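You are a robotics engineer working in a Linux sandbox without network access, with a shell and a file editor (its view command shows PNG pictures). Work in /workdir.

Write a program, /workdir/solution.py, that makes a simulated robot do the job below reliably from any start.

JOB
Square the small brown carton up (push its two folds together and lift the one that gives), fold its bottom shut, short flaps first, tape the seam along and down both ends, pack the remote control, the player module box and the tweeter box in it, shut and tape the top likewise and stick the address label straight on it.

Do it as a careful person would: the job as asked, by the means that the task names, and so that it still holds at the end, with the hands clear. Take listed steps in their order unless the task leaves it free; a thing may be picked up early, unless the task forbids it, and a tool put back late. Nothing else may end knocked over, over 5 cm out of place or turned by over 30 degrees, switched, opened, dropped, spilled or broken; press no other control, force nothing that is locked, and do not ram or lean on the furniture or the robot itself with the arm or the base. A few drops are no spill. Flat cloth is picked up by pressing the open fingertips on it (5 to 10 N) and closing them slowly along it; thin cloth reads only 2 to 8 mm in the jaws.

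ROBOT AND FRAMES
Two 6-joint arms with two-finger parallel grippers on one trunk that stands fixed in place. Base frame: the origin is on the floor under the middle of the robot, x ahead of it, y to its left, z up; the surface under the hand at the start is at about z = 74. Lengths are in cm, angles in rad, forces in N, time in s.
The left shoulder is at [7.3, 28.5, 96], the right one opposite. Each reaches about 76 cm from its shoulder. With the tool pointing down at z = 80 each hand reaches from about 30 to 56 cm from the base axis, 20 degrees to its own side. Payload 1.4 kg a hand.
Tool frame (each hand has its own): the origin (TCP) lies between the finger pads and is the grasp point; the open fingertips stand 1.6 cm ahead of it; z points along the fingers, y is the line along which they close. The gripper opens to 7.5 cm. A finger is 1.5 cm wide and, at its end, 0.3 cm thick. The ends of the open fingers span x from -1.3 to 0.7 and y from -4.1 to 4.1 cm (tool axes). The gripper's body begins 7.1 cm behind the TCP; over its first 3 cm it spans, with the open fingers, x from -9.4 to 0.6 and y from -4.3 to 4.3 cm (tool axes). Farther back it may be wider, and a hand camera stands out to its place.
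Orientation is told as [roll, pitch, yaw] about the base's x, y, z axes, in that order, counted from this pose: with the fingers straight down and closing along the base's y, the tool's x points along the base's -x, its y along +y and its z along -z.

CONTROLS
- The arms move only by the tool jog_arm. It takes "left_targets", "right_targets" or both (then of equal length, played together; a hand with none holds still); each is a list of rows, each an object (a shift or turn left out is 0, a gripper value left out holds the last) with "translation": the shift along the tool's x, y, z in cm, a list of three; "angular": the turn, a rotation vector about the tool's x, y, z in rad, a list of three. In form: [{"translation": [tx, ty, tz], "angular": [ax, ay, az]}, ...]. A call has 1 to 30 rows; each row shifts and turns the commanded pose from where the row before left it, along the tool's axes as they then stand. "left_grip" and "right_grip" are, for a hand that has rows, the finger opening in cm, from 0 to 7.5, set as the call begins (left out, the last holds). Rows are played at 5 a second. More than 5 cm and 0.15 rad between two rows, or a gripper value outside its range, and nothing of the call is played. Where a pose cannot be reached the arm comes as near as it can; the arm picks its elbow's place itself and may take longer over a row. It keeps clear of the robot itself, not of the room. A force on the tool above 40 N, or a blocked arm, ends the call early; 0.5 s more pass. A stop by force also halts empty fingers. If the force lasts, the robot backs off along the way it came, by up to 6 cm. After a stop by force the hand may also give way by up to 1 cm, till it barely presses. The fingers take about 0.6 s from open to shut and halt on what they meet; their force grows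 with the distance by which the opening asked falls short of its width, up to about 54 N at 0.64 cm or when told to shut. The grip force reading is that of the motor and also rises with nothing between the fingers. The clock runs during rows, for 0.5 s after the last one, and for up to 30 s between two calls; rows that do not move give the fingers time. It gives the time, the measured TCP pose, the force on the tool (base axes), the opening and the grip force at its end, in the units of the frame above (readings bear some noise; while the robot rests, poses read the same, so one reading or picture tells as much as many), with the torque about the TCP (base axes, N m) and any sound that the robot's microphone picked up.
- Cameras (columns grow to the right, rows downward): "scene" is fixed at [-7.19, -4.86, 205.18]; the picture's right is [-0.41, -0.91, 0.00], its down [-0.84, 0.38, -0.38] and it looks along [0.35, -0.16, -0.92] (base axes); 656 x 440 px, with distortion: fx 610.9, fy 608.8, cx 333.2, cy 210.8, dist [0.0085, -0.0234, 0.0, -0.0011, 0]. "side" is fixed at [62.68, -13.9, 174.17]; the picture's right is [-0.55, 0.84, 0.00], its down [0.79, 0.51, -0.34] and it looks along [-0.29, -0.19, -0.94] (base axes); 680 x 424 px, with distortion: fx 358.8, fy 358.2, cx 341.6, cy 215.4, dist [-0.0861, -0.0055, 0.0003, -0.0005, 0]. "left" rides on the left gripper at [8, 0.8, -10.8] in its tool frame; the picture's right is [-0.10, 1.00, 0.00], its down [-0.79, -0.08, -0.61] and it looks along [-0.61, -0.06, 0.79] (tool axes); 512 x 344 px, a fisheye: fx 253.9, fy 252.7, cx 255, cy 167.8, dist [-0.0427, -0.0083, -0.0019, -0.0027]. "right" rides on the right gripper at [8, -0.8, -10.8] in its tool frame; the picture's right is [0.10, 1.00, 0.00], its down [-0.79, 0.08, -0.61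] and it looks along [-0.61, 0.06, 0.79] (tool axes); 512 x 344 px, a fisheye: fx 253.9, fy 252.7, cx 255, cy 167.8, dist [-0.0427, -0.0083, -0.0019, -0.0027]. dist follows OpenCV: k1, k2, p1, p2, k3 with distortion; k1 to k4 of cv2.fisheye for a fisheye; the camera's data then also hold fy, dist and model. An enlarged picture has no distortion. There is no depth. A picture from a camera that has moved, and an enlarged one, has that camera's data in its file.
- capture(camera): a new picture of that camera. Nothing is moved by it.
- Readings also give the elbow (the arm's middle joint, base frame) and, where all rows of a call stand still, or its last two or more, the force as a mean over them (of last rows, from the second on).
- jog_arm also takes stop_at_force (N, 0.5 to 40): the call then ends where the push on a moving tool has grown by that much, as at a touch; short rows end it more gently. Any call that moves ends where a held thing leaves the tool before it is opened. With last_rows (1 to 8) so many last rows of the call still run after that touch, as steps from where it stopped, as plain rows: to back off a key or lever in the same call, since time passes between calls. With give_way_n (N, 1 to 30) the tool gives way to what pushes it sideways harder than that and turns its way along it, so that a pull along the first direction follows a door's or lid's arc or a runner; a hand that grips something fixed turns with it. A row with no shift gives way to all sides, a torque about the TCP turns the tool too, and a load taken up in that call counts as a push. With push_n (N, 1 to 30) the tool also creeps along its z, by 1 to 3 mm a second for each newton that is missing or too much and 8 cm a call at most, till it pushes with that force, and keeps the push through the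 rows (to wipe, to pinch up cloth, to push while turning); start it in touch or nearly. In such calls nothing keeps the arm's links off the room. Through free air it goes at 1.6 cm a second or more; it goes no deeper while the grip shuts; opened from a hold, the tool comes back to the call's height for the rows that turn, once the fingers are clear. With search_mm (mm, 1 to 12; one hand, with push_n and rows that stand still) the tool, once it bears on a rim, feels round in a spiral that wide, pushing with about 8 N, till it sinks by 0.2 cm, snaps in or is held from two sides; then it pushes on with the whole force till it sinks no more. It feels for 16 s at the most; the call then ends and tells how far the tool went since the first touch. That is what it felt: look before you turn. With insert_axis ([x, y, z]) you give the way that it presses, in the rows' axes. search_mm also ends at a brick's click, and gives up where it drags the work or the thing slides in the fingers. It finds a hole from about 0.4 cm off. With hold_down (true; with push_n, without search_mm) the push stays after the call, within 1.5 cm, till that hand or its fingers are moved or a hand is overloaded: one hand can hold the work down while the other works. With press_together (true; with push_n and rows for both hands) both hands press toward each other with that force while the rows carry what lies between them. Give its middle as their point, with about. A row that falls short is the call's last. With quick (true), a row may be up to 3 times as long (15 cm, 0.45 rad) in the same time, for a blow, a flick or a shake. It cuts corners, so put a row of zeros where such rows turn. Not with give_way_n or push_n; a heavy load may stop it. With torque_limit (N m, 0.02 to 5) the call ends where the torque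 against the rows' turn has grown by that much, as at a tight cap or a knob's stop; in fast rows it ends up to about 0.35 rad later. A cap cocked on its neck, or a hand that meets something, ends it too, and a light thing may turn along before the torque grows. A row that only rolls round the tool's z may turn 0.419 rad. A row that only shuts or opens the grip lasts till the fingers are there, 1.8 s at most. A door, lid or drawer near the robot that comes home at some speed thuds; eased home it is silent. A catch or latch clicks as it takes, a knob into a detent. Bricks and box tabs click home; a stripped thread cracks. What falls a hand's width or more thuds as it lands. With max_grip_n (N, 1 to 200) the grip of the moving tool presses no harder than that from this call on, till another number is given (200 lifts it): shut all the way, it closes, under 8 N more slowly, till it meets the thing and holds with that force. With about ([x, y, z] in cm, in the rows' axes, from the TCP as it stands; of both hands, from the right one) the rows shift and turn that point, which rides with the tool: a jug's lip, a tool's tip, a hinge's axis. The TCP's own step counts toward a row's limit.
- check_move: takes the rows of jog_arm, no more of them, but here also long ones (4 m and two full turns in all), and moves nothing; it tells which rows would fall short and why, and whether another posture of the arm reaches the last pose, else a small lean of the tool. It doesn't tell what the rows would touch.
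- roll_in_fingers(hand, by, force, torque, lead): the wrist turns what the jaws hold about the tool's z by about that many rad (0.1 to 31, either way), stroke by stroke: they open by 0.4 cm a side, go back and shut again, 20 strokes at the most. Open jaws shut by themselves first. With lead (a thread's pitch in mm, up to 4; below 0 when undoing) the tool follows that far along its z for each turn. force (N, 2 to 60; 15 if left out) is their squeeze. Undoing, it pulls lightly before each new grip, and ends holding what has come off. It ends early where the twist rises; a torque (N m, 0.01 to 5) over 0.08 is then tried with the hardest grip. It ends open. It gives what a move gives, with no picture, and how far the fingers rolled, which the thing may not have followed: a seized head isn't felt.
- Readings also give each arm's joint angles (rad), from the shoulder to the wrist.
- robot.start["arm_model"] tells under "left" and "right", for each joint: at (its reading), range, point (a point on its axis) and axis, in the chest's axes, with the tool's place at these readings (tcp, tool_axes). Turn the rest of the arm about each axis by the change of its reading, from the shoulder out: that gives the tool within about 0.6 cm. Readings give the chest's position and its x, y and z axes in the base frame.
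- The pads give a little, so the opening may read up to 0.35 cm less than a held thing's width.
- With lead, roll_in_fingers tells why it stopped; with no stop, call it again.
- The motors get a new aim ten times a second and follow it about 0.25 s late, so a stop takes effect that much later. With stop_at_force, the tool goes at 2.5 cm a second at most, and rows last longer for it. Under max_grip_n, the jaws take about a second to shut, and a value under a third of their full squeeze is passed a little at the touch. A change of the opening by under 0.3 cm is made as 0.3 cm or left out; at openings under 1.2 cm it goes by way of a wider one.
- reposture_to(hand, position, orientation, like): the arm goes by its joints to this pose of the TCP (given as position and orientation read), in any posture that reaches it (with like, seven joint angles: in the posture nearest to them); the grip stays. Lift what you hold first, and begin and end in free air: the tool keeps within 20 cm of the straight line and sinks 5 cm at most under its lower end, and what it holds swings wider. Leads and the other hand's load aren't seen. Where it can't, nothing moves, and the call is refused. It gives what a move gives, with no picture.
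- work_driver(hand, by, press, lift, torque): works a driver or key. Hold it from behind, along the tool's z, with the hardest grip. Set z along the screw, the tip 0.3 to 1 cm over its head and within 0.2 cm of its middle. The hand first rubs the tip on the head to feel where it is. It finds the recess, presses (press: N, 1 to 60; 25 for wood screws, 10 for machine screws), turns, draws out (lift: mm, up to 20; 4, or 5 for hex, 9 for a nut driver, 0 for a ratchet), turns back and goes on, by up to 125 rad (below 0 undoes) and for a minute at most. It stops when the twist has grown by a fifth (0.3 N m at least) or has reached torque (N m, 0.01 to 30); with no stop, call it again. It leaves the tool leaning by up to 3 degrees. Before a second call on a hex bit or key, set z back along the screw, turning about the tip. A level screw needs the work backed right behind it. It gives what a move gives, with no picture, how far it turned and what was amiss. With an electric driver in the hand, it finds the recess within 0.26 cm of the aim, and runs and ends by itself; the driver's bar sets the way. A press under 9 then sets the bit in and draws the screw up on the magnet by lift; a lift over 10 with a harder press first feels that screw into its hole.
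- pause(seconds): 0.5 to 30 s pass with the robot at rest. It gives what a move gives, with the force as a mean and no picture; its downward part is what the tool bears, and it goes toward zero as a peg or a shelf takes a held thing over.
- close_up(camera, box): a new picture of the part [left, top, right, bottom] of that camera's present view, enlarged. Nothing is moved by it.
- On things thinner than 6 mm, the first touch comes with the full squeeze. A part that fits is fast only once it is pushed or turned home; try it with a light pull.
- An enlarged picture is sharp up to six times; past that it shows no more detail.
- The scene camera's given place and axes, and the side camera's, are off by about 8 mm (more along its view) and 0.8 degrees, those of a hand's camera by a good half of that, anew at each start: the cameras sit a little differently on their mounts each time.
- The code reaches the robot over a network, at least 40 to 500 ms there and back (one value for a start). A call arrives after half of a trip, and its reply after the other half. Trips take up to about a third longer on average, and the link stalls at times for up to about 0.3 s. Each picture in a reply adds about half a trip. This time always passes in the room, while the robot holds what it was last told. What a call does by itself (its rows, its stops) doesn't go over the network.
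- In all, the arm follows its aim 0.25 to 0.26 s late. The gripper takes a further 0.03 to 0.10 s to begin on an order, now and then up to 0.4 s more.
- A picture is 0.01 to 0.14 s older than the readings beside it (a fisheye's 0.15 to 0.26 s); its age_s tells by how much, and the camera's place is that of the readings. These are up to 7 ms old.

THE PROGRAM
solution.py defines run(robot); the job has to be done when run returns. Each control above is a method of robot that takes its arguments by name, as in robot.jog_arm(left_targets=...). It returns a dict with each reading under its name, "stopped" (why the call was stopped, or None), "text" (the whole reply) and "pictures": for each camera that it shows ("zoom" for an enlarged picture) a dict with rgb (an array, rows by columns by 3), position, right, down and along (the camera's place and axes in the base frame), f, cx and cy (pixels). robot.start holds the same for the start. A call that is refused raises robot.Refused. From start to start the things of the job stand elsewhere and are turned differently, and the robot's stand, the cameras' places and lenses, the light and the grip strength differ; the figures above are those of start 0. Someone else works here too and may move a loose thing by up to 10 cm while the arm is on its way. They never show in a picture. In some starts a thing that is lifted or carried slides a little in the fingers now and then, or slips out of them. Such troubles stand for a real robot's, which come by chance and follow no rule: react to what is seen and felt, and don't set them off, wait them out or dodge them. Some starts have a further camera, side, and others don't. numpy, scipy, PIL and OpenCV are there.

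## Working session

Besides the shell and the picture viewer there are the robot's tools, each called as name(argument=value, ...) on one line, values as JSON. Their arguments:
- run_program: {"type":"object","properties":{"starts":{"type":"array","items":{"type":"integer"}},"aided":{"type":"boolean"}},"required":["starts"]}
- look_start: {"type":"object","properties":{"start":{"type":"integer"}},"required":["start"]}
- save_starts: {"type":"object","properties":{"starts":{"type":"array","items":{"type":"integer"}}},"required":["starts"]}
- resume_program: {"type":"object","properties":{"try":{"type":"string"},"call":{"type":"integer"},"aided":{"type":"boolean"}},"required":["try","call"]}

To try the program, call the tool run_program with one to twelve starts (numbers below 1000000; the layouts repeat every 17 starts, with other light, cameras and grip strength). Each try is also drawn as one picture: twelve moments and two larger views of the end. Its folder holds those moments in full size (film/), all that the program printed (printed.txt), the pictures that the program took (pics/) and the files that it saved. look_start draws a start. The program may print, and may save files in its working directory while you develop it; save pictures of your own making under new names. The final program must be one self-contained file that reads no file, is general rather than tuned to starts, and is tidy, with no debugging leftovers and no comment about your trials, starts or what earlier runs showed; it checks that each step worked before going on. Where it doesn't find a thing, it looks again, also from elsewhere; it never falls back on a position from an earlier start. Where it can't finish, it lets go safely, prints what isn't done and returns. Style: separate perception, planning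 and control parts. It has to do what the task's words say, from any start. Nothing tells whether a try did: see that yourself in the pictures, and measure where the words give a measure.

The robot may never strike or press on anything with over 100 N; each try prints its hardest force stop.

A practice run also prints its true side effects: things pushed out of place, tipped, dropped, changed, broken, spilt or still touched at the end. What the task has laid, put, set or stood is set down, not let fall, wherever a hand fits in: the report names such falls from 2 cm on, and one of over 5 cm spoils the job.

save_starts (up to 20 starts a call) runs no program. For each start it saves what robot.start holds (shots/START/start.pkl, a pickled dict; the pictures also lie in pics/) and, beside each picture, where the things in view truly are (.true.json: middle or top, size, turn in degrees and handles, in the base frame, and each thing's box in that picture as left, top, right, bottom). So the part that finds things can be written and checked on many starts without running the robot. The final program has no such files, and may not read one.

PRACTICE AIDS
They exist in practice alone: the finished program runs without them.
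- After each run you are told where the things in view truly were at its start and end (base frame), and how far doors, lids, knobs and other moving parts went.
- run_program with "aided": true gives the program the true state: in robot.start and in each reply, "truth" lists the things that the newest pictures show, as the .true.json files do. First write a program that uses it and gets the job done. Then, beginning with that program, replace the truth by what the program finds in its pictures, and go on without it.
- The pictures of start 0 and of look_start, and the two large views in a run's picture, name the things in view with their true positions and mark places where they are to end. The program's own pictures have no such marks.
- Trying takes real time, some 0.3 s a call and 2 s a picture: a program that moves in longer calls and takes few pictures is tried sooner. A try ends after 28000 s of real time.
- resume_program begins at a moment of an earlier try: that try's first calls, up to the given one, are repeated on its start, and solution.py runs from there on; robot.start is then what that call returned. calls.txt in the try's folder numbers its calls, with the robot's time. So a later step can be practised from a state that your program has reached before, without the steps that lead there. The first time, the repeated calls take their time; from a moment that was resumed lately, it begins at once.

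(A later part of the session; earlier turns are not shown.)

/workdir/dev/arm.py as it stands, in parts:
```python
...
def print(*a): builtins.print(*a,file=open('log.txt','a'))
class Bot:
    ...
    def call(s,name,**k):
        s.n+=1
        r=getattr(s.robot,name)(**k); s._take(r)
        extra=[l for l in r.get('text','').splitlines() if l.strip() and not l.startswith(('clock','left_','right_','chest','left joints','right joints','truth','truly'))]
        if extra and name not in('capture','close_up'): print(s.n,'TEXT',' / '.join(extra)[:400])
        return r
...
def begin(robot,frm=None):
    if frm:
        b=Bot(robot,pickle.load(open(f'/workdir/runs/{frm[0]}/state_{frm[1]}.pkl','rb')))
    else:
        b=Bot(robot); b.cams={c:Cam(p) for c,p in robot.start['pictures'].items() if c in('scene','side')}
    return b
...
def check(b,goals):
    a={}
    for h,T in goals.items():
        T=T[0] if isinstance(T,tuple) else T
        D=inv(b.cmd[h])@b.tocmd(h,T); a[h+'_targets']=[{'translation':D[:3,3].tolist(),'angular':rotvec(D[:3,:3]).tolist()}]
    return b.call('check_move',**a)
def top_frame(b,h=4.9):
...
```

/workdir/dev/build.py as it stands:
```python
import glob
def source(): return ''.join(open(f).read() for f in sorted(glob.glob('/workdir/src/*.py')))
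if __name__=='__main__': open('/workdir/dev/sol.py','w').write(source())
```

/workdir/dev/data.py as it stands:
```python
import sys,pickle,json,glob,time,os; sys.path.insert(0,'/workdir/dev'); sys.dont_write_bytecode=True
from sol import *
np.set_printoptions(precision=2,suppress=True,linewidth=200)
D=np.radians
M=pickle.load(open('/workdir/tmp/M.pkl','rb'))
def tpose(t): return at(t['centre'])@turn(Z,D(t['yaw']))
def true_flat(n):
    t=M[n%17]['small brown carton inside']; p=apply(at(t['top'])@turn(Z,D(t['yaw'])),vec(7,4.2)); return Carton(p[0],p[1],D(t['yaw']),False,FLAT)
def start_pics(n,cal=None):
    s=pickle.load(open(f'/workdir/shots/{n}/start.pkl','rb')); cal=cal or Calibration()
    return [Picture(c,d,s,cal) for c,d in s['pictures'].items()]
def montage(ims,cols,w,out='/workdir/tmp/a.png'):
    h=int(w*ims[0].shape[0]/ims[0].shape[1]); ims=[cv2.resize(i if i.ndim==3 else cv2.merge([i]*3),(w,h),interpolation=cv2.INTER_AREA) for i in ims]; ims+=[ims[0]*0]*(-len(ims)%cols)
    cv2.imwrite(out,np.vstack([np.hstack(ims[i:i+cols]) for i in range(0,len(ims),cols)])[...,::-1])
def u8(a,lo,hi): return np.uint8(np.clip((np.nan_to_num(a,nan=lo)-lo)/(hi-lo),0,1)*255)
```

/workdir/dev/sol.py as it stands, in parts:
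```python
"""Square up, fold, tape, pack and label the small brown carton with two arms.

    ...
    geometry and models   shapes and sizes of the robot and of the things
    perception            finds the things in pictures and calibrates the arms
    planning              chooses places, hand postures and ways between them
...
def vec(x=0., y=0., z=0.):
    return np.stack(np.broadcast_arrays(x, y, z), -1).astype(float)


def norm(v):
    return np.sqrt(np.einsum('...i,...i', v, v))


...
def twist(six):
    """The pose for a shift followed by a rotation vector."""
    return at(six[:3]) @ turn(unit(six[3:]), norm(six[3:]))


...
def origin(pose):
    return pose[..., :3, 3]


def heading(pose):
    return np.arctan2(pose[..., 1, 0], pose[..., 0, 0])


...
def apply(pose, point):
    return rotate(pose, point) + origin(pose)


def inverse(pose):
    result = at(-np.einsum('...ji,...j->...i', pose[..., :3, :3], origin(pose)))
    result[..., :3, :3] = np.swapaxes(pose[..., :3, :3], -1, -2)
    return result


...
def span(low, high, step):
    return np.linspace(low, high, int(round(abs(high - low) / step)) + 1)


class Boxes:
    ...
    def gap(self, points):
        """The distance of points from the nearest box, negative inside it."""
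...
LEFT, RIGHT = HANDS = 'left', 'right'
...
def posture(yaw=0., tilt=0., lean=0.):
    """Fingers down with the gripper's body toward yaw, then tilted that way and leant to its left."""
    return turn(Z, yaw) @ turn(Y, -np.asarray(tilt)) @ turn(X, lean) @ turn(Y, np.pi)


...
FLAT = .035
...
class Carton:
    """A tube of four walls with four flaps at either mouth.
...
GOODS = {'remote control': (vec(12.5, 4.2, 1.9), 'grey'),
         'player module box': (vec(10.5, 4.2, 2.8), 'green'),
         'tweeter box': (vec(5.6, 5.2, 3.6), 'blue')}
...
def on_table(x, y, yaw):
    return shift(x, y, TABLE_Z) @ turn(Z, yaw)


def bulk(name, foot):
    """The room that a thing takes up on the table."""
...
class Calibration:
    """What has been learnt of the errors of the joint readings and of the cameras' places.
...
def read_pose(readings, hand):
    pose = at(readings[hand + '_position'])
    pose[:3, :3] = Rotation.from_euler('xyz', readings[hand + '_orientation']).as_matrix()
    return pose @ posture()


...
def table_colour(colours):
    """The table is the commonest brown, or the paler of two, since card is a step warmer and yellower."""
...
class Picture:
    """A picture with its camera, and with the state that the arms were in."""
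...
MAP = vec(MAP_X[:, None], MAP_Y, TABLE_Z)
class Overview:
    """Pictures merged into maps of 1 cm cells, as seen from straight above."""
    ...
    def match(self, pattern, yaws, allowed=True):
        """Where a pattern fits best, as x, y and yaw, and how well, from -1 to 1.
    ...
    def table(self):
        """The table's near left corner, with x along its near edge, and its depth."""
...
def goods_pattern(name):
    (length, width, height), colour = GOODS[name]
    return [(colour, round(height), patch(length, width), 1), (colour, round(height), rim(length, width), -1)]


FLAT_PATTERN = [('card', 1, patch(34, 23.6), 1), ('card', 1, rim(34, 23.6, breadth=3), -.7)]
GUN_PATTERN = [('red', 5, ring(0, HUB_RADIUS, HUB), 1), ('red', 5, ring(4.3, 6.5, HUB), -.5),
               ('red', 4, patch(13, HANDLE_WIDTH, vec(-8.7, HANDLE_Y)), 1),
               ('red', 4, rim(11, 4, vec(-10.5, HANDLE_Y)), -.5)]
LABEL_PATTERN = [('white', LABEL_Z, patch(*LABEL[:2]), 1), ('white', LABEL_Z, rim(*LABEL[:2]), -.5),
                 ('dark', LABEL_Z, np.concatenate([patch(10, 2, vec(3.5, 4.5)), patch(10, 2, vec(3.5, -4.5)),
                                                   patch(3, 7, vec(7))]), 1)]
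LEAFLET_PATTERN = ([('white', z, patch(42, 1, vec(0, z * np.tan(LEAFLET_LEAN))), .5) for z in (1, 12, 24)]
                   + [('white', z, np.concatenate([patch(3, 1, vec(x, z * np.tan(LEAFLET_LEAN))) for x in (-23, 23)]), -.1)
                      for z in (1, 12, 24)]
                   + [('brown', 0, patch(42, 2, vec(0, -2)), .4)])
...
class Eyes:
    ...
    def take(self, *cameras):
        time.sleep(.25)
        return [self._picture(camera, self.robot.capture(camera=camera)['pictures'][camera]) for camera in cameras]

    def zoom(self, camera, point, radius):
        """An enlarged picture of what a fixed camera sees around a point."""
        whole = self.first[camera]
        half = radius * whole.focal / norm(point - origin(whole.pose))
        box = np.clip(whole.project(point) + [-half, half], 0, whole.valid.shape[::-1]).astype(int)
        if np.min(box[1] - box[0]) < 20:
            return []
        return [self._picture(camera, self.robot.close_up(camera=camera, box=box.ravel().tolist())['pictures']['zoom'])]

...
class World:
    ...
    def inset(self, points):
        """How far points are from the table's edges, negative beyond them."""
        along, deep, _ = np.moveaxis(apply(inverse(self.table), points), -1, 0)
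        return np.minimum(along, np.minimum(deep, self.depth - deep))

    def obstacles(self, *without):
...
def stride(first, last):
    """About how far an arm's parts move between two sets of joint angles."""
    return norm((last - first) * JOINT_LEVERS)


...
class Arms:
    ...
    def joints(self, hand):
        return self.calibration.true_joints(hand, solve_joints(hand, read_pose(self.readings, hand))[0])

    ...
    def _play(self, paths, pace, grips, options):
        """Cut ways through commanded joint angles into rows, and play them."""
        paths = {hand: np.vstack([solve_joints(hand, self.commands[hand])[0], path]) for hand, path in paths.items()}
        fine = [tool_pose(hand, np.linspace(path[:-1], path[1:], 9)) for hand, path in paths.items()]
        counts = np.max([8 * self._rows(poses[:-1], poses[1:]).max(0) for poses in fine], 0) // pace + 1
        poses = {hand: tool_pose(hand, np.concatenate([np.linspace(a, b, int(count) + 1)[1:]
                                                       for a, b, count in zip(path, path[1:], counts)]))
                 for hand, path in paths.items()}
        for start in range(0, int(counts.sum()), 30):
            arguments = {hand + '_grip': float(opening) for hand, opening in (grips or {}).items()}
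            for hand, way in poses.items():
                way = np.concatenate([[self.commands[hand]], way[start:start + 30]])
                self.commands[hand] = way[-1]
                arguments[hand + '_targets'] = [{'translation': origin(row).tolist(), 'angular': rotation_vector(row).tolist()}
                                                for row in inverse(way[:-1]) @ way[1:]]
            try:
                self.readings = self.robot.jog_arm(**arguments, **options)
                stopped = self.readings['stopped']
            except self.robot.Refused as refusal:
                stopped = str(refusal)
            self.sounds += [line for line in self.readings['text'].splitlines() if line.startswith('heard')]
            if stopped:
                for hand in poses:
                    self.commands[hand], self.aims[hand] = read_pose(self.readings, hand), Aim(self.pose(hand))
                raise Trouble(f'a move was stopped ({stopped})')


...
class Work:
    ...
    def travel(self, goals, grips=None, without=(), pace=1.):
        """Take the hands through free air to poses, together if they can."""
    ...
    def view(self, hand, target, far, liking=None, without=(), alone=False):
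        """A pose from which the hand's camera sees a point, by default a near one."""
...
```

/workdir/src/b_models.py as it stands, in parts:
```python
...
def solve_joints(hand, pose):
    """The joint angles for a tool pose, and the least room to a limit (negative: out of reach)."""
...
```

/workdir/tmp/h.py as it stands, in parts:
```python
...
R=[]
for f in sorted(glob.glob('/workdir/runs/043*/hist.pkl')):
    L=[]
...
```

```bash
cd /workdir; cat > src/g_survey.py <<'E'


# =============================================================================
# The job: finding the things and calibrating the arms
# =============================================================================

def find_room(world, pictures):
    """Find the table with the walls along it, and the leaflet that stands on it."""
    world.table, world.depth = Overview(pictures).table()
    deep = apply(inverse(world.table), MAP)[..., 1]
    place, score = Overview(pictures).match(LEAFLET_PATTERN, heading(world.table) + span(-.25, .25, .05),
                                            (deep > 25) & (deep < 56) & (apply(inverse(world.table), MAP)[..., 0] > 20))
    if score > .15:
        world.places['leaflet'] = on_table(*place)
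        world.table, world.depth = Overview(pictures, bulk('leaflet', world.places['leaflet'])).table()


def survey(work):
    world, eyes, arms = work.world, work.eyes, work.arms
    pictures = list(eyes.first.values())
    find_room(world, pictures)
    place, score = Overview(pictures).match(FLAT_PATTERN, heading(world.table) + span(-1.2, 1.2, .05), world.inset(MAP) > 5)
    world.carton = Carton(*place, shear=FLAT)
    target = origin(world.carton.foot)
    seen_from = {hand: [arms.joints(hand)] for hand in HANDS}
    for _ in range(5):
        for hand in HANDS:
            def novelty(poses, joints):
                apart = norm((joints[:, None] - seen_from[hand]) * [1, 1, 1, 1.5, 1.5, .7]).min(1)
                return 2 * np.minimum(apart, 1.5) - stride(joints, arms.joints(hand)) / 100
            work.travel({hand: work.view(hand, target, 32, novelty)})
            seen_from[hand].append(arms.joints(hand))
            pictures += eyes.take(hand)
        pictures += eyes.take(*eyes.fixed)
        for camera in eyes.fixed:
            eyes.zoom(camera, target, 26)
    work.travel({LEFT: work.view(LEFT, apply(world.table, vec(20, 22)), 38, alone=True), RIGHT: work.view(RIGHT, apply(world.table, vec(88, 22)), 38, alone=True)})
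    pictures += eyes.take(*HANDS, *eyes.fixed)
    for camera in eyes.fixed:
        eyes.zoom(camera, target, 26)
    o = Overview(pictures, bulk('leaflet', world.places['leaflet']))
    ok = (world.inset(MAP) > 2) & (apply(inverse(world.table), MAP)[..., 0] < 105)
    for name, pattern, hand in [('tape gun', GUN_PATTERN, RIGHT), ('label', LABEL_PATTERN, LEFT)] + [(g, goods_pattern(g), LEFT) for g in GOODS]:
        place, score = o.match(pattern, span(-np.pi, np.pi, .13), ok & (world.obstacles().gap(MAP + Z) > 1))
        world.places[name] = on_table(*place)
        work.travel({hand: work.view(hand, origin(world.places[name]), 26)})
        eyes.take(hand)


STEPS = [survey]
E
cat > dev/harness.py <<'E'
"""dev wrapper: logging, truth, checkpoints"""
import sys,pickle,time,os,traceback,builtins; sys.dont_write_bytecode=True
import sol; from sol import *
np.set_printoptions(precision=1,suppress=True,linewidth=250)
D=np.radians; DEG=np.degrees
class G: n=0; truth={}; fresh={}; work=None; step=''; clock=0; keep=True; out=None; verbose=False
def log(*a):
    s=' '.join(f'{x:.2f}' if isinstance(x,(float,np.floating)) else str(x) for x in a)
    s=' '.join(s.replace('[ ','[').replace('[ ','[').replace(' ]',']').replace('. ',' ').replace('.]',']').split())
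    builtins.print(f'{G.n} {s}',file=G.out or open('log.txt','a'))
class Proxy:
    def __init__(s,robot): s.r=robot; s.start=robot.start; s.Refused=robot.Refused; s.note(robot.start)
    def __getstate__(s): return {'r':None}
    def note(s,r):
        G.clock=r.get('clock',G.clock)
        if r.get('pictures'): G.fresh={t['name'].replace('small brown carton','C').strip():t for t in r.get('truth',[])}; G.truth.update(G.fresh)
    def call(s,name,k):
        G.n+=1; r=getattr(s.r,name)(**k); s.note(r)
        extra=[l for l in r.get('text','').splitlines() if l.strip() and not l.startswith(('clock','left_','right_','chest','left joints','right joints','truth','truly'))]
        if extra and name not in('capture','close_up'): log('TEXT',' / '.join(extra)[:200])
        if name=='jog_arm':
            a=G.work.arms; pickle.dump((G.n,G.step,dict(a.commands),dict(a.aims),{k:v for k,v in r.items() if k not in('pictures','text','truth')},list(a.loads),[h for h in HANDS if h+'_targets' in k]),open('hist.pkl','ab'))
        return r
    def jog_arm(s,**k): return s.call('jog_arm',k)
    def capture(s,**k): return s.call('capture',k)
    def close_up(s,**k): return s.call('close_up',k)
    def check_move(s,**k): return s.call('check_move',k)
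_pic=Eyes._picture
def _picture(self,camera,data):
    p=_pic(self,camera,data); p.n=G.n
    if G.keep:
        d=dict(data); d['rgb']=cv2.imencode('.png',data['rgb'])[1]
        pickle.dump(dict(n=G.n,step=G.step,camera=camera,data=d,readings={k:v for k,v in self.arms.readings.items() if k not in('pictures','text','truth')},loads=p.loads,truth=dict(G.truth),fresh=list(G.fresh)),open('obs.pkl','ab'))
    return p
Eyes._picture=_picture
def mark(name):
    w=G.work; r=w.arms.readings; w.arms.readings={k:v for k,v in r.items() if k!='pictures'}
    pickle.dump((G.n,w,G.truth),open(f'state_{name}.pkl','wb')); log(f'== {name} t={G.clock:.0f} cpu={time.process_time():.0f}')
def begin(robot,frm=None):
    p=Proxy(robot)
    if frm:
        G.n,w,t=pickle.load(open(f'/workdir/runs/{frm[0]}/state_{frm[1]}.pkl','rb')); G.truth={**t,**G.truth}; w.arms.robot=w.eyes.robot=p
    else: w=Work(p)
    G.work=w; G.robot=p; return w
def go(robot,steps,frm=None):
    try:
        w=begin(robot,frm)
        for name,f in steps:
            G.step=name; mark(name); f(w)
        mark('end')
    except Exception as e:
        tb=[f for f in traceback.extract_tb(e.__traceback__) if 'harness' not in f.filename]
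        log('FAIL',type(e).__name__,str(e)[:150],' '.join(f'{f.name}:{f.lineno}' for f in tb[-6:]))
        mark('fail')
E
cat > dev/fake.py <<'E'
"""kinematic dry run"""
import sys,os,runpy; sys.path.insert(0,'/workdir/dev')
from harness import *
class Fake:
    class Refused(Exception): pass
    def __init__(s,n):
        s.start=pickle.load(open(f'/workdir/shots/{n}/start.pkl','rb')); s.start['truth']=list(pickle.load(open('/workdir/tmp/M.pkl','rb'))[n%17].values())
        s.r={k:v for k,v in s.start.items() if k!='pictures'}; s.r['stopped']=None; s.r['text']=''
        s.T={h:read_pose(s.r,h) for h in HANDS}
    def jog_arm(s,**k):
        for h in s.T:
            rows=k.get(h+'_targets',[]); assert len(rows)<=30
            for r in rows:
                assert np.linalg.norm(r['translation'])<=5 and np.linalg.norm(r['angular'])<=.15,r
                s.T[h]=s.T[h]@twist(np.r_[r['translation'],r['angular']])
            if h+'_grip' in k: assert rows and 0<=k[h+'_grip']<=7.5; s.r[h+'_grip_width']=k[h+'_grip']
            s.r[h+'_position']=list(origin(s.T[h])); s.r[h+'_orientation']=list(Rotation.from_matrix((s.T[h]@inverse(posture()))[:3,:3]).as_euler('xyz'))
        s.r['clock']+=.8+.2*max(len(k.get(h+'_targets',[])) for h in HANDS)
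        return dict(s.r)
    def capture(s,camera): s.r['clock']+=.45; return {'pictures':{camera:s.start['pictures'][camera]},'stopped':None}
    def close_up(s,camera,box): s.r['clock']+=.45; return {'pictures':{'zoom':s.start['pictures'][camera]},'stopped':None}
if __name__=='__main__':
    os.makedirs('/workdir/tmp/dry',exist_ok=True); os.chdir('/workdir/tmp/dry'); os.system('rm -f *.pkl')
    G.keep=False; G.out=sys.stdout; G.dry=True; time.sleep=lambda s:None
    g=runpy.run_path('/workdir/solution.py')
    for n in sys.argv[1:]: print('--',n); G.n=0; G.start=int(n); g['run'](Fake(int(n)))
E
cat > solution.py <<'E'
import sys; sys.path.insert(0,'/workdir/dev')
from harness import *
def run(robot): go(robot,[('survey',survey)])
E
python3 dev/build.py; time python3 dev/fake.py 0 2 7 15 6 12 3 14
```

```text
-- 0
0 == survey t=0 cpu=1
57 == end t=63 cpu=5
-- 2
0 == survey t=0 cpu=5
57 == end t=57 cpu=10
-- 7
0 == survey t=0 cpu=10
57 == end t=55 cpu=14
-- 15
0 == survey t=0 cpu=14
57 == end t=57 cpu=19
-- 6
0 == survey t=0 cpu=19
57 == end t=61 cpu=23
-- 12
0 == survey t=0 cpu=23
51 FAIL Trouble the hands have no room for it survey:1102 view:1056 choose:1012
51 == fail t=46 cpu=27
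-- 3
0 == survey t=0 cpu=27
57 == end t=62 cpu=31
-- 14
0 == survey t=0 cpu=31
57 == end t=64 cpu=35
real	0m24.859s
user	0m34.856s
sys	0m0.438s
```

run_program(starts=[0,7,2,49,23,33], aided=true)

```text
start 0: the program ran to its end; ended at 56 s after 57 calls; force stops 0; side effects: none; picture: runs/046_start0/film.png
truly, at the start (base frame, cm): small brown carton middle [29.0, -20.1, 74.2], turned -108.0 degrees; remote control middle [52.7, -26.6, 74.9], turned 166.0 degrees; small brown carton inside top [25.0, -18.8, 81.3], turned -108.0 degrees; player module box middle [52.0, -10.0, 75.4], turned 14.0 degrees; tweeter box middle [40.9, -7.2, 75.8], turned -176.0 degrees; address label middle [69.0, -8.2, 81.5], turned -141.0 degrees; small brown carton back wall middle [24.6, -33.4, 75.1], turned to 178.0 degrees (shut 90.0, open 0.0); small brown carton back top flap middle [32.6, -36.0, 75.1], turned to 0.0 degrees (shut 90.0, open 0.0); small brown carton back bottom flap middle [16.6, -30.7, 75.1], turned to 0.0 degrees (shut 90.0, open 0.0); small brown carton left bottom flap middle [22.3, -14.7, 74.8], turned to 0.0 degrees (shut 90.0, open 0.0); small brown carton left wall middle [29.9, -17.2, 74.8], turned to 2.0 degrees (shut 90.0, open 0.0); small brown carton front top flap middle [36.9, -22.7, 74.2], turned to 0.0 degrees (shut 90.0, open 0.0); small brown carton front bottom flap middle [21.0, -17.5, 74.2], turned to 0.0 degrees (shut 90.0, open 0.0); small brown carton left top flap middle [37.5, -19.7, 74.8], turned to 0.0 degrees (shut 90.0, open 0.0); red tape gun middle [14.3, -51.4, 76.9], turned -26.0 degrees; carton leaflet middle [56.1, -52.1, 87.3], turned -128.0 degrees
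truly, at the end (base frame, cm): small brown carton middle [29.0, -20.1, 74.2], turned -108.0 degrees; remote control middle [52.7, -26.6, 74.9], turned 166.0 degrees; small brown carton inside top [25.0, -18.8, 81.3], turned -108.0 degrees; player module box middle [52.0, -10.0, 75.4], turned 14.0 degrees; tweeter box middle [45.3, 0.5, 75.8], turned -174.0 degrees; address label middle [69.0, -8.2, 81.5], turned -141.0 degrees; red tape gun middle [14.3, -51.4, 76.9], turned -26.0 degrees; small brown carton left top flap middle [37.5, -19.7, 74.8], turned to 0.0 degrees (shut 90.0, open 0.0); small brown carton left wall middle [29.9, -17.2, 74.8], turned to 2.0 degrees (shut 90.0, open 0.0); small brown carton front top flap middle [36.9, -22.7, 74.2], turned to 0.0 degrees (shut 90.0, open 0.0); small brown carton left bottom flap middle [22.3, -14.7, 74.8], turned to 0.0 degrees (shut 90.0, open 0.0); small brown carton front bottom flap middle [21.0, -17.5, 74.2], turned to 0.0 degrees (shut 90.0, open 0.0); small brown carton back wall middle [24.6, -33.4, 75.1], turned to 178.0 degrees (shut 90.0, open 0.0); small brown carton back bottom flap middle [16.6, -30.7, 75.1], turned to 0.0 degrees (shut 90.0, open 0.0); small brown carton back top flap middle [32.6, -36.0, 75.1], turned to 0.0 degrees (shut 90.0, open 0.0); label feeder middle [71.0, -10.8, 77.7], turned -141.0 degrees
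truly, parts that move: small brown carton back wall turns from 90 (shut) to 0 (open) degrees: 178 at the start, 178 to 178 on the way, 178 at the end; small brown carton back top flap turns from 90 (shut) to 0 (open) degrees: 0 at the start, 0 to 0 on the way, 0 at the end; small brown carton back bottom flap turns from 90 (shut) to 0 (open) degrees: 0 at the start, 0 to 0 on the way, 0 at the end; small brown carton left bottom flap turns from 90 (shut) to 0 (open) degrees: 0 at the start, 0 to 0 on the way, 0 at the end; small brown carton left wall turns from 90 (shut) to 0 (open) degrees: 2 at the start, 2 to 2 on the way, 2 at the end; small brown carton front top flap turns from 90 (shut) to 0 (open) degrees: 0 at the start, 0 to 0 on the way, 0 at the end; small brown carton front bottom flap turns from 90 (shut) to 0 (open) degrees: 0 at the start, 0 to 0 on the way, 0 at the end; small brown carton left top flap turns from 90 (shut) to 0 (open) degrees: 0 at the start, 0 to 0 on the way, 0 at the end

start 7: the program ran to its end; ended at 54 s after 57 calls; force stops 0; side effects: none; picture: runs/046_start7/film.png
truly, at the start (base frame, cm): small brown carton middle [23.8, -21.7, 74.2], turned -123.0 degrees; remote control middle [48.5, -17.2, 74.9], turned -143.0 degrees; small brown carton inside top [20.3, -19.4, 81.3], turned -123.0 degrees; player module box middle [49.4, 7.7, 75.4], turned -43.0 degrees; tweeter box middle [33.3, -6.3, 75.8], turned 35.0 degrees; address label middle [52.7, -6.1, 81.5], turned -136.0 degrees; small brown carton left top flap middle [32.2, -23.6, 74.8], turned to 0.0 degrees (shut 90.0, open 0.0); small brown carton front top flap middle [30.9, -26.3, 74.2], turned to 0.0 degrees (shut 90.0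, open 0.0); carton leaflet middle [50.6, -45.7, 87.3], turned -127.0 degrees; small brown carton left wall middle [25.5, -19.2, 74.8], turned to 2.0 degrees (shut 90.0, open 0.0); small brown carton back top flap middle [23.2, -38.0, 75.1], turned to 0.0 degrees (shut 90.0, open 0.0); small brown carton left bottom flap middle [18.8, -14.9, 74.8], turned to 0.0 degrees (shut 90.0, open 0.0); small brown carton front bottom flap middle [16.8, -17.2, 74.2], turned to 0.0 degrees (shut 90.0, open 0.0); small brown carton back wall middle [16.2, -33.5, 75.1], turned to 178.0 degrees (shut 90.0, open 0.0); label feeder middle [55.0, -8.5, 77.7], turned -136.0 degrees; small brown carton back bottom flap middle [9.2, -28.9, 75.1], turned to 0.0 degrees (shut 90.0, open 0.0)
truly, at the end (base frame, cm): small brown carton middle [23.8, -21.7, 74.2], turned -123.0 degrees; remote control middle [48.5, -17.2, 74.9], turned -143.0 degrees; small brown carton inside top [20.3, -19.4, 81.3], turned -123.0 degrees; player module box middle [49.4, 7.7, 75.4], turned -43.0 degrees; tweeter box middle [33.3, -6.3, 75.8], turned 35.0 degrees; address label middle [52.7, -6.1, 81.5], turned -136.0 degrees; red tape gun middle [-0.5, -46.5, 76.9], turned -30.0 degrees; small brown carton left wall middle [25.5, -19.2, 74.8], turned to 2.0 degrees (shut 90.0, open 0.0); small brown carton left bottom flap middle [18.8, -14.9, 74.8], turned to 0.0 degrees (shut 90.0, open 0.0); small brown carton left top flap middle [32.2, -23.6, 74.8], turned to 0.0 degrees (shut 90.0, open 0.0); small brown carton front bottom flap middle [16.8, -17.2, 74.2], turned to 0.0 degrees (shut 90.0, open 0.0); small brown carton back wall middle [16.2, -33.5, 75.1], turned to 178.0 degrees (shut 90.0, open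 0.0); small brown carton back bottom flap middle [9.2, -28.9, 75.1], turned to 0.0 degrees (shut 90.0, open 0.0); label feeder middle [55.0, -8.5, 77.7], turned -136.0 degrees; small brown carton front top flap middle [30.9, -26.3, 74.2], turned to 0.0 degrees (shut 90.0, open 0.0); small brown carton back top flap middle [23.2, -38.0, 75.1], turned to 0.0 degrees (shut 90.0, open 0.0)
truly, parts that move: small brown carton left top flap turns from 90 (shut) to 0 (open) degrees: 0 at the start, 0 to 0 on the way, 0 at the end; small brown carton front top flap turns from 90 (shut) to 0 (open) degrees: 0 at the start, 0 to 0 on the way, 0 at the end; small brown carton left wall turns from 90 (shut) to 0 (open) degrees: 2 at the start, 2 to 2 on the way, 2 at the end; small brown carton back top flap turns from 90 (shut) to 0 (open) degrees: 0 at the start, 0 to 0 on the way, 0 at the end; small brown carton left bottom flap turns from 90 (shut) to 0 (open) degrees: 0 at the start, 0 to 0 on the way, 0 at the end; small brown carton front bottom flap turns from 90 (shut) to 0 (open) degrees: 0 at the start, 0 to 0 on the way, 0 at the end; small brown carton back wall turns from 90 (shut) to 0 (open) degrees: 178 at the start, 178 to 178 on the way, 178 at the end; small brown carton back bottom flap turns from 90 (shut) to 0 (open) degrees: 0 at the start, 0 to 0 on the way, 0 at the end

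start 2: the program ran to its end; ended at 51 s after 57 calls; force stops 0; side effects: none; picture: runs/046_start2/film.png
truly, at the start (base frame, cm): small brown carton middle [25.4, 3.5, 74.2], turned -82.0 degrees; remote control middle [48.9, 15.4, 74.9], turned 88.0 degrees; small brown carton inside top [21.2, 2.8, 81.3], turned -82.0 degrees; player module box middle [38.6, 40.5, 75.4], turned 109.0 degrees; tweeter box middle [31.4, 21.9, 75.8], turned 38.0 degrees; address label middle [48.4, 37.5, 81.5], turned -86.0 degrees; small brown carton left wall middle [25.0, 6.4, 74.8], turned to 2.0 degrees (shut 90.0, open 0.0); small brown carton left top flap middle [32.9, 7.6, 74.8], turned to 0.0 degrees (shut 90.0, open 0.0); small brown carton front top flap middle [33.7, 4.7, 74.2], turned to 0.0 degrees (shut 90.0, open 0.0); small brown carton left bottom flap middle [17.1, 5.3, 74.8], turned to 0.0 degrees (shut 90.0, open 0.0); small brown carton front bottom flap middle [17.1, 2.2, 74.2], turned to 0.0 degrees (shut 90.0, open 0.0); small brown carton back wall middle [27.4, -10.4, 75.1], turned to 178.0 degrees (shut 90.0, open 0.0); small brown carton back top flap middle [35.7, -9.2, 75.1], turned to 0.0 degrees (shut 90.0, open 0.0); small brown carton back bottom flap middle [19.2, -11.6, 75.1], turned to 0.0 degrees (shut 90.0, open 0.0); label feeder middle [51.7, 37.7, 77.7], turned -86.0 degrees; red tape gun middle [35.4, -36.9, 76.9], turned 6.0 degrees
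truly, at the end (base frame, cm): small brown carton middle [25.4, 3.5, 74.2], turned -82.0 degrees; remote control middle [48.9, 15.4, 74.9], turned 88.0 degrees; small brown carton inside top [21.2, 2.8, 81.3], turned -82.0 degrees; player module box middle [38.6, 40.5, 75.4], turned 109.0 degrees; tweeter box middle [31.4, 21.9, 75.8], turned 38.0 degrees; address label middle [48.4, 37.5, 81.5], turned -86.0 degrees; red tape gun middle [35.4, -36.9, 76.9], turned 6.0 degrees; small brown carton left top flap middle [32.9, 7.6, 74.8], turned to 0.0 degrees (shut 90.0, open 0.0); small brown carton left wall middle [25.0, 6.4, 74.8], turned to 2.0 degrees (shut 90.0, open 0.0); small brown carton front top flap middle [33.7, 4.7, 74.2], turned to 0.0 degrees (shut 90.0, open 0.0); small brown carton left bottom flap middle [17.1, 5.3, 74.8], turned to 0.0 degrees (shut 90.0, open 0.0); small brown carton front bottom flap middle [17.1, 2.2, 74.2], turned to 0.0 degrees (shut 90.0, open 0.0); small brown carton right wall middle [27.9, -13.4, 74.4], turned to 2.0 degrees (shut 90.0, open 0.0); small brown carton right top flap middle [35.8, -12.2, 74.4], turned to -0.0 degrees (shut 90.0, open 0.0); label feeder middle [51.7, 37.7, 77.7], turned -86.0 degrees; small brown carton back wall middle [27.4, -10.4, 75.1], turned to 178.0 degrees (shut 90.0, open 0.0)
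truly, parts that move: small brown carton left wall turns from 90 (shut) to 0 (open) degrees: 2 at the start, 2 to 2 on the way, 2 at the end; small brown carton left top flap turns from 90 (shut) to 0 (open) degrees: 0 at the start, 0 to 0 on the way, 0 at the end; small brown carton front top flap turns from 90 (shut) to 0 (open) degrees: 0 at the start, 0 to 0 on the way, 0 at the end; small brown carton left bottom flap turns from 90 (shut) to 0 (open) degrees: 0 at the start, 0 to 0 on the way, 0 at the end; small brown carton front bottom flap turns from 90 (shut) to 0 (open) degrees: 0 at the start, 0 to 0 on the way, 0 at the end; small brown carton back wall turns from 90 (shut) to 0 (open) degrees: 178 at the start, 178 to 178 on the way, 178 at the end; small brown carton back top flap turns from 90 (shut) to 0 (open) degrees: 0 at the start, 0 to 0 on the way, 0 at the end; small brown carton back bottom flap turns from 90 (shut) to 0 (open) degrees: 0 at the start, 0 to 0 on the way, 0 at the end

start 49: the program ran to its end; ended at 71 s after 57 calls; force stops 0; side effects: none; picture: runs/046_start49/film.png
truly, at the start (base frame, cm): small brown carton middle [25.0, -25.4, 74.2], turned -127.0 degrees; remote control middle [37.1, -13.5, 74.9], turned -136.0 degrees; small brown carton inside top [21.7, -22.8, 81.3], turned -127.0 degrees; player module box middle [29.7, -3.7, 75.4], turned -137.0 degrees; tweeter box middle [42.3, -5.2, 75.8], turned -125.0 degrees; address label middle [49.8, -10.9, 81.5], turned -142.0 degrees; small brown carton left wall middle [26.8, -23.0, 74.8], turned to 2.0 degrees (shut 90.0, open 0.0); small brown carton left top flap middle [33.2, -27.8, 74.8], turned to 0.0 degrees (shut 90.0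, open 0.0); small brown carton front top flap middle [31.7, -30.4, 74.2], turned to 0.0 degrees (shut 90.0, open 0.0); small brown carton left bottom flap middle [20.5, -18.2, 74.8], turned to 0.0 degrees (shut 90.0, open 0.0); small brown carton back wall middle [16.6, -36.6, 75.1], turned to 178.0 degrees (shut 90.0, open 0.0); small brown carton back top flap middle [23.3, -41.6, 75.1], turned to 0.0 degrees (shut 90.0, open 0.0); small brown carton front bottom flap middle [18.3, -20.3, 74.2], turned to 0.0 degrees (shut 90.0, open 0.0); small brown carton back bottom flap middle [9.9, -31.5, 75.1], turned to 0.0 degrees (shut 90.0, open 0.0); label feeder middle [51.8, -13.5, 77.7], turned -142.0 degrees; carton leaflet middle [31.6, -58.6, 87.3], turned -139.0 degrees
truly, at the end (base frame, cm): small brown carton middle [25.0, -25.4, 74.2], turned -127.0 degrees; remote control middle [37.1, -13.5, 74.9], turned -136.0 degrees; small brown carton inside top [21.7, -22.8, 81.3], turned -127.0 degrees; player module box middle [29.7, -3.7, 75.4], turned -137.0 degrees; tweeter box middle [42.3, -5.2, 75.8], turned -125.0 degrees; address label middle [49.8, -10.9, 81.5], turned -142.0 degrees; red tape gun middle [-5.7, -52.6, 76.9], turned -11.0 degrees; small brown carton back wall middle [16.6, -36.6, 75.1], turned to 178.0 degrees (shut 90.0, open 0.0); label feeder middle [51.8, -13.5, 77.7], turned -142.0 degrees; small brown carton back bottom flap middle [9.9, -31.5, 75.1], turned to 0.0 degrees (shut 90.0, open 0.0); small brown carton back top flap middle [23.3, -41.6, 75.1], turned to 0.0 degrees (shut 90.0, open 0.0); carton leaflet middle [31.6, -58.6, 87.3], turned -139.0 degrees; small brown carton left bottom flap middle [20.5, -18.2, 74.8],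 turned to 0.0 degrees (shut 90.0, open 0.0); small brown carton left wall middle [26.8, -23.0, 74.8], turned to 2.0 degrees (shut 90.0, open 0.0); small brown carton front bottom flap middle [18.3, -20.3, 74.2], turned to 0.0 degrees (shut 90.0, open 0.0); small brown carton left top flap middle [33.2, -27.8, 74.8], turned to 0.0 degrees (shut 90.0, open 0.0)
truly, parts that move: small brown carton left wall turns from 90 (shut) to 0 (open) degrees: 2 at the start, 2 to 2 on the way, 2 at the end; small brown carton left top flap turns from 90 (shut) to 0 (open) degrees: 0 at the start, 0 to 0 on the way, 0 at the end; small brown carton front top flap turns from 90 (shut) to 0 (open) degrees: 0 at the start, 0 to 0 on the way, 0 at the end; small brown carton left bottom flap turns from 90 (shut) to 0 (open) degrees: 0 at the start, 0 to 0 on the way, 0 at the end; small brown carton back wall turns from 90 (shut) to 0 (open) degrees: 178 at the start, 178 to 178 on the way, 178 at the end; small brown carton back top flap turns from 90 (shut) to 0 (open) degrees: 0 at the start, 0 to 0 on the way, 0 at the end; small brown carton front bottom flap turns from 90 (shut) to 0 (open) degrees: 0 at the start, 0 to 0 on the way, 0 at the end; small brown carton back bottom flap turns from 90 (shut) to 0 (open) degrees: 0 at the start, 0 to 0 on the way, 0 at the end

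start 23: the program ran to its end; ended at 59 s after 57 calls; force stops 0; side effects: none; picture: runs/046_start23/film.png
truly, at the start (base frame, cm): remote control middle [55.9, -9.8, 74.9], turned -47.0 degrees; small brown carton inside top [43.1, -30.1, 81.3], turned -144.0 degrees; player module box middle [51.8, -1.0, 75.4], turned 76.0 degrees; tweeter box middle [69.8, -5.8, 75.8], turned -41.0 degrees; address label middle [60.3, -17.1, 81.5], turned -156.0 degrees; small brown carton back bottom flap middle [29.3, -34.8, 75.1], turned to 0.0 degrees (shut 90.0, open 0.0); small brown carton right bottom flap middle [27.1, -36.9, 74.4], turned to -0.0 degrees (shut 90.0, open 0.0); small brown carton back wall middle [34.2, -41.7, 75.1], turned to 178.0 degrees (shut 90.0, open 0.0); small brown carton front bottom flap middle [40.7, -26.7, 74.2], turned to 0.0 degrees (shut 90.0, open 0.0); small brown carton left bottom flap middle [43.4, -25.3, 74.8], turned to 0.0 degrees (shut 90.0, open 0.0); small brown carton back top flap middle [39.0, -48.5, 75.1], turned to 0.0 degrees (shut 90.0, open 0.0); small brown carton left wall middle [48.0, -31.8, 74.8], turned to 2.0 degrees (shut 90.0, open 0.0); small brown carton front top flap middle [50.4, -40.3, 74.2], turned to 0.0 degrees (shut 90.0, open 0.0); small brown carton left top flap middle [52.7, -38.3, 74.8], turned to 0.0 degrees (shut 90.0, open 0.0); red tape gun middle [9.7, -53.8, 76.9], turned -66.0 degrees; carton leaflet middle [53.9, -59.7, 87.3], turned -138.0 degrees
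truly, at the end (base frame, cm): small brown carton middle [45.6, -33.5, 74.2], turned -144.0 degrees; remote control middle [55.9, -9.8, 74.9], turned -47.0 degrees; small brown carton inside top [43.1, -30.1, 81.3], turned -144.0 degrees; player module box middle [51.8, -1.0, 75.4], turned 76.0 degrees; tweeter box middle [69.8, -5.8, 75.8], turned -41.0 degrees; address label middle [60.3, -17.1, 81.5], turned -156.0 degrees; red tape gun middle [9.7, -53.8, 76.9], turned -66.0 degrees; label feeder middle [61.6, -20.1, 77.7], turned -156.0 degrees; small brown carton right bottom flap middle [27.1, -36.9, 74.4], turned to -0.0 degrees (shut 90.0, open 0.0); small brown carton right wall middle [31.7, -43.4, 74.4], turned to 2.0 degrees (shut 90.0, open 0.0); small brown carton back bottom flap middle [29.3, -34.8, 75.1], turned to 0.0 degrees (shut 90.0, open 0.0); small brown carton back wall middle [34.2, -41.7, 75.1], turned to 178.0 degrees (shut 90.0, open 0.0); small brown carton right top flap middle [36.4, -49.9, 74.4], turned to -0.0 degrees (shut 90.0, open 0.0); small brown carton back top flap middle [39.0, -48.5, 75.1], turned to 0.0 degrees (shut 90.0, open 0.0); small brown carton left bottom flap middle [43.4, -25.3, 74.8], turned to 0.0 degrees (shut 90.0, open 0.0); small brown carton front bottom flap middle [40.7, -26.7, 74.2], turned to 0.0 degrees (shut 90.0, open 0.0)
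truly, parts that move: small brown carton back bottom flap turns from 90 (shut) to 0 (open) degrees: 0 at the start, 0 to 0 on the way, 0 at the end; small brown carton right bottom flap turns from 90 (shut) to 0 (open) degrees: -0 at the start, -0 to -0 on the way, -0 at the end; small brown carton back wall turns from 90 (shut) to 0 (open) degrees: 178 at the start, 178 to 178 on the way, 178 at the end; small brown carton front bottom flap turns from 90 (shut) to 0 (open) degrees: 0 at the start, 0 to 0 on the way, 0 at the end; small brown carton left bottom flap turns from 90 (shut) to 0 (open) degrees: 0 at the start, 0 to 0 on the way, 0 at the end; small brown carton back top flap turns from 90 (shut) to 0 (open) degrees: 0 at the start, 0 to 0 on the way, 0 at the end; small brown carton left wall turns from 90 (shut) to 0 (open) degrees: 2 at the start, 2 to 2 on the way, 2 at the end; small brown carton front top flap turns from 90 (shut) to 0 (open) degrees: 0 at the start, 0 to 0 on the way, 0 at the end

start 33: the program ran to its end; ended at 53 s after 57 calls; force stops 0; side effects: none; picture: runs/046_start33/film.png
truly, at the start (base frame, cm): remote control middle [40.1, -1.9, 74.9], turned 40.0 degrees; small brown carton inside top [34.9, -20.3, 81.3], turned -136.0 degrees; player module box middle [53.9, 10.1, 75.4], turned 80.0 degrees; tweeter box middle [48.0, 0.9, 75.8], turned 153.0 degrees; address label middle [60.7, -3.6, 81.5], turned -117.0 degrees; small brown carton front top flap middle [43.6, -29.3, 74.2], turned to 0.0 degrees (shut 90.0, open 0.0); small brown carton left top flap middle [45.5, -26.9, 74.8], turned to 0.0 degrees (shut 90.0, open 0.0); carton leaflet middle [51.7, -44.9, 87.3], turned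 -139.0 degrees; small brown carton left wall middle [39.9, -21.2, 74.8], turned to 2.0 degrees (shut 90.0, open 0.0); small brown carton back top flap middle [33.6, -39.1, 75.1], turned to 0.0 degrees (shut 90.0, open 0.0); small brown carton back wall middle [27.8, -33.1, 75.1], turned to 178.0 degrees (shut 90.0, open 0.0); small brown carton left bottom flap middle [34.4, -15.5, 74.8], turned to 0.0 degrees (shut 90.0, open 0.0); small brown carton front bottom flap middle [31.9, -17.3, 74.2], turned to 0.0 degrees (shut 90.0, open 0.0); small brown carton back bottom flap middle [21.9, -27.1, 75.1], turned to 0.0 degrees (shut 90.0, open 0.0); small brown carton right bottom flap middle [20.0, -29.5, 74.4], turned to -0.0 degrees (shut 90.0, open 0.0); label feeder middle [63.6, -5.1, 77.7], turned -117.0 degrees
truly, at the end (base frame, cm): remote control middle [40.1, -1.9, 74.9], turned 40.0 degrees; small brown carton inside top [34.9, -20.3, 81.3], turned -136.0 degrees; player module box middle [53.9, 10.1, 75.4], turned 80.0 degrees; tweeter box middle [48.0, 0.9, 75.8], turned 153.0 degrees; address label middle [60.7, -3.6, 81.5], turned -117.0 degrees; red tape gun middle [5.5, -47.1, 76.9], turned -27.0 degrees; label feeder middle [63.6, -5.1, 77.7], turned -117.0 degrees; small brown carton left bottom flap middle [34.4, -15.5, 74.8], turned to 0.0 degrees (shut 90.0, open 0.0); small brown carton front bottom flap middle [31.9, -17.3, 74.2], turned to 0.0 degrees (shut 90.0, open 0.0); small brown carton left wall middle [39.9, -21.2, 74.8], turned to 2.0 degrees (shut 90.0, open 0.0); small brown carton left top flap middle [45.5, -26.9, 74.8], turned to 0.0 degrees (shut 90.0, open 0.0); small brown carton right top flap middle [31.2, -40.9, 74.4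], turned to -0.0 degrees (shut 90.0, open 0.0); cone driver middle [-14.1, -71.0, 75.8], turned -135.0 degrees; small brown carton back wall middle [27.8, -33.1, 75.1], turned to 178.0 degrees (shut 90.0, open 0.0); small brown carton back bottom flap middle [21.9, -27.1, 75.1], turned to 0.0 degrees (shut 90.0, open 0.0); small brown carton front top flap middle [43.6, -29.3, 74.2], turned to 0.0 degrees (shut 90.0, open 0.0)
truly, parts that move: small brown carton front top flap turns from 90 (shut) to 0 (open) degrees: 0 at the start, 0 to 0 on the way, 0 at the end; small brown carton left top flap turns from 90 (shut) to 0 (open) degrees: 0 at the start, 0 to 0 on the way, 0 at the end; small brown carton left wall turns from 90 (shut) to 0 (open) degrees: 2 at the start, 2 to 2 on the way, 2 at the end; small brown carton back top flap turns from 90 (shut) to 0 (open) degrees: 0 at the start, 0 to 0 on the way, 0 at the end; small brown carton back wall turns from 90 (shut) to 0 (open) degrees: 178 at the start, 178 to 178 on the way, 178 at the end; small brown carton left bottom flap turns from 90 (shut) to 0 (open) degrees: 0 at the start, 0 to 0 on the way, 0 at the end; small brown carton front bottom flap turns from 90 (shut) to 0 (open) degrees: 0 at the start, 0 to 0 on the way, 0 at the end; small brown carton back bottom flap turns from 90 (shut) to 0 (open) degrees: 0 at the start, 0 to 0 on the way, 0 at the end
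```

```bash
cd /workdir; cat >> dev/data.py <<'E'
def stream(f):
    with open(f,'rb') as g:
        while True:
            try: yield pickle.load(g)
            except EOFError: return
def load_obs(run,cal=None,keep=lambda o:True):
    cal=cal or Calibration(); out=[]
    for o in stream(f'/workdir/runs/{run}/obs.pkl'):
        if not keep(o): continue
        o['data']['rgb']=cv2.imdecode(o['data']['rgb'],1); p=Picture(o['camera'],o['data'],o['readings'],cal,o['loads']); p.n=o['n']; p.truth=o['truth']; p.fresh=o['fresh']; p.step=o['step']; p.zoomed='dist' not in o['data'] and o['data']['f']>700; out.append(p)
    return out,cal
E
python3 - <<'E'
import sys; sys.path.insert(0,'/workdir/dev')
from data import *
ps,cal=load_obs('046_start7')
montage([p.rgb for p in ps if p.camera in HANDS and p.n][:16],4,400)
for r in ('046_start7','046_start49','046_start0'):
    ps,cal=load_obs(r); print(r,{k:v for k,v in cal.table_colours.items()})
    for h in HANDS: print(h,*[table_colour((p.colours+cal.table_colours[h])[p.valid>0]) for p in ps if p.camera==h])
print([(p.camera,p.rgb.shape,round(p.focal[0])) for p in ps[:12]])
E=[];dq=[]
for r in glob.glob('/workdir/runs/046*'):
    last={}
    for n,st,cmd,aims,rd,ld,hs in stream(r+'/hist.pkl'):
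        for h in hs:
            qc=solve_joints(h,cmd[h])[0]; qr=solve_joints(h,read_pose(rd,h))[0]
            if h in last: E.append(np.r_[np.degrees(qr-qc),origin(read_pose(rd,h))-origin(cmd[h])]); dq.append(qc-last[h])
            last[h]=qc
E=np.array(E);dq=np.array(dq); print(E.mean(0),E.std(0),abs(E).max(0),(E[:,:6]*np.sign(dq)).mean(0),sep='\n')
E
```

```text
046_start7 {'scene': array([0.39, 0.08, 4.75], dtype=float32), 'right': array([0.52, 0.1 , 4.5 ], dtype=float32), 'left': array([0.4 , 0.09, 4.46], dtype=float32), 'side': array([0.42, 0.1 , 4.78], dtype=float32)}
left [0.4  0.09 4.46] [0.39 0.09 4.55] [0.39 0.09 4.54] [0.38 0.09 4.63] [0.4  0.1  4.53] [0.39 0.09 4.58] [0.38 0.09 4.51] [0.37 0.09 4.54] [0.38 0.09 4.56] [0.37 0.09 4.36] [0.38 0.09 4.55]
right [0.52 0.1  4.5 ] [0.51 0.1  4.53] [0.51 0.1  4.57] [0.52 0.1  4.61] [0.53 0.11 4.53] [0.52 0.1  4.7 ] [0.51 0.11 4.86] [0.52 0.11 4.79]
046_start49 {'scene': array([0.47, 0.1 , 4.91], dtype=float32), 'right': array([0.48, 0.1 , 4.43], dtype=float32), 'left': array([0.35, 0.09, 4.41], dtype=float32), 'side': array([0.42, 0.1 , 4.71], dtype=float32)}
left [0.35 0.09 4.41] [0.35 0.09 4.3 ] [0.34 0.09 4.27] [0.34 0.09 4.27] [0.34 0.09 4.31] [0.35 0.09 4.36] [0.34 0.09 4.36] [0.34 0.09 4.3 ] [0.34 0.09 4.43] [0.34 0.09 4.32] [0.35 0.09 4.28]
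right [0.48 0.1  4.43] [0.48 0.1  4.49] [0.49 0.11 4.43] [0.48 0.11 4.44] [0.49 0.11 4.35] [0.48 0.11 4.29] [0.48 0.11 4.66] [0.48 0.11 4.71]
046_start0 {'scene': array([0.42, 0.1 , 4.8 ], dtype=float32), 'right': array([0.49, 0.11, 4.45], dtype=float32), 'left': array([0.44, 0.1 , 4.45], dtype=float32), 'side': array([0.45, 0.09, 4.45], dtype=float32)}
left [0.44 0.1  4.45] [0.43 0.1  4.36] [0.42 0.1  4.42] [0.45 0.11 4.38] [0.43 0.1  4.33] [0.44 0.1  4.5 ] [0.43 0.1  4.38] [0.41 0.09 4.43] [0.44 0.1  4.49] [0.42 0.1  4.4 ] [0.42 0.1  4.33]
right [0.49 0.11 4.45] [0.47 0.11 4.45] [0.48 0.11 4.35] [0.48 0.11 4.46] [0.46 0.11 4.48] [0.45 0.1  4.36] [0.46 0.11 4.71] [0.47 0.11 4.64]
[('scene', (440, 656, 3), 611), ('right', (344, 512, 3), 254), ('left', (344, 512, 3), 254), ('side', (424, 680, 3), 359), ('left', (344, 512, 3), 254), ('right', (344, 512, 3), 254), ('scene', (440, 656, 3), 611), ('side', (424, 680, 3), 359), ('scene', (444, 656, 3), 1175), ('side', (423, 680, 3), 853), ('left', (344, 512, 3), 254), ('right', (344, 512, 3), 254)]
[ 0.   -0.08  0.14 -0.11  0.05  0.03 -0.01  0.   -0.02]
[0.25 0.5  0.53 0.51 0.32 0.33 0.15 0.14 0.28]
[0.62 1.25 1.46 1.65 0.77 0.87 0.54 0.41 0.71]
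[-0.12 -0.37 -0.29 -0.21 -0.24 -0.18]
```

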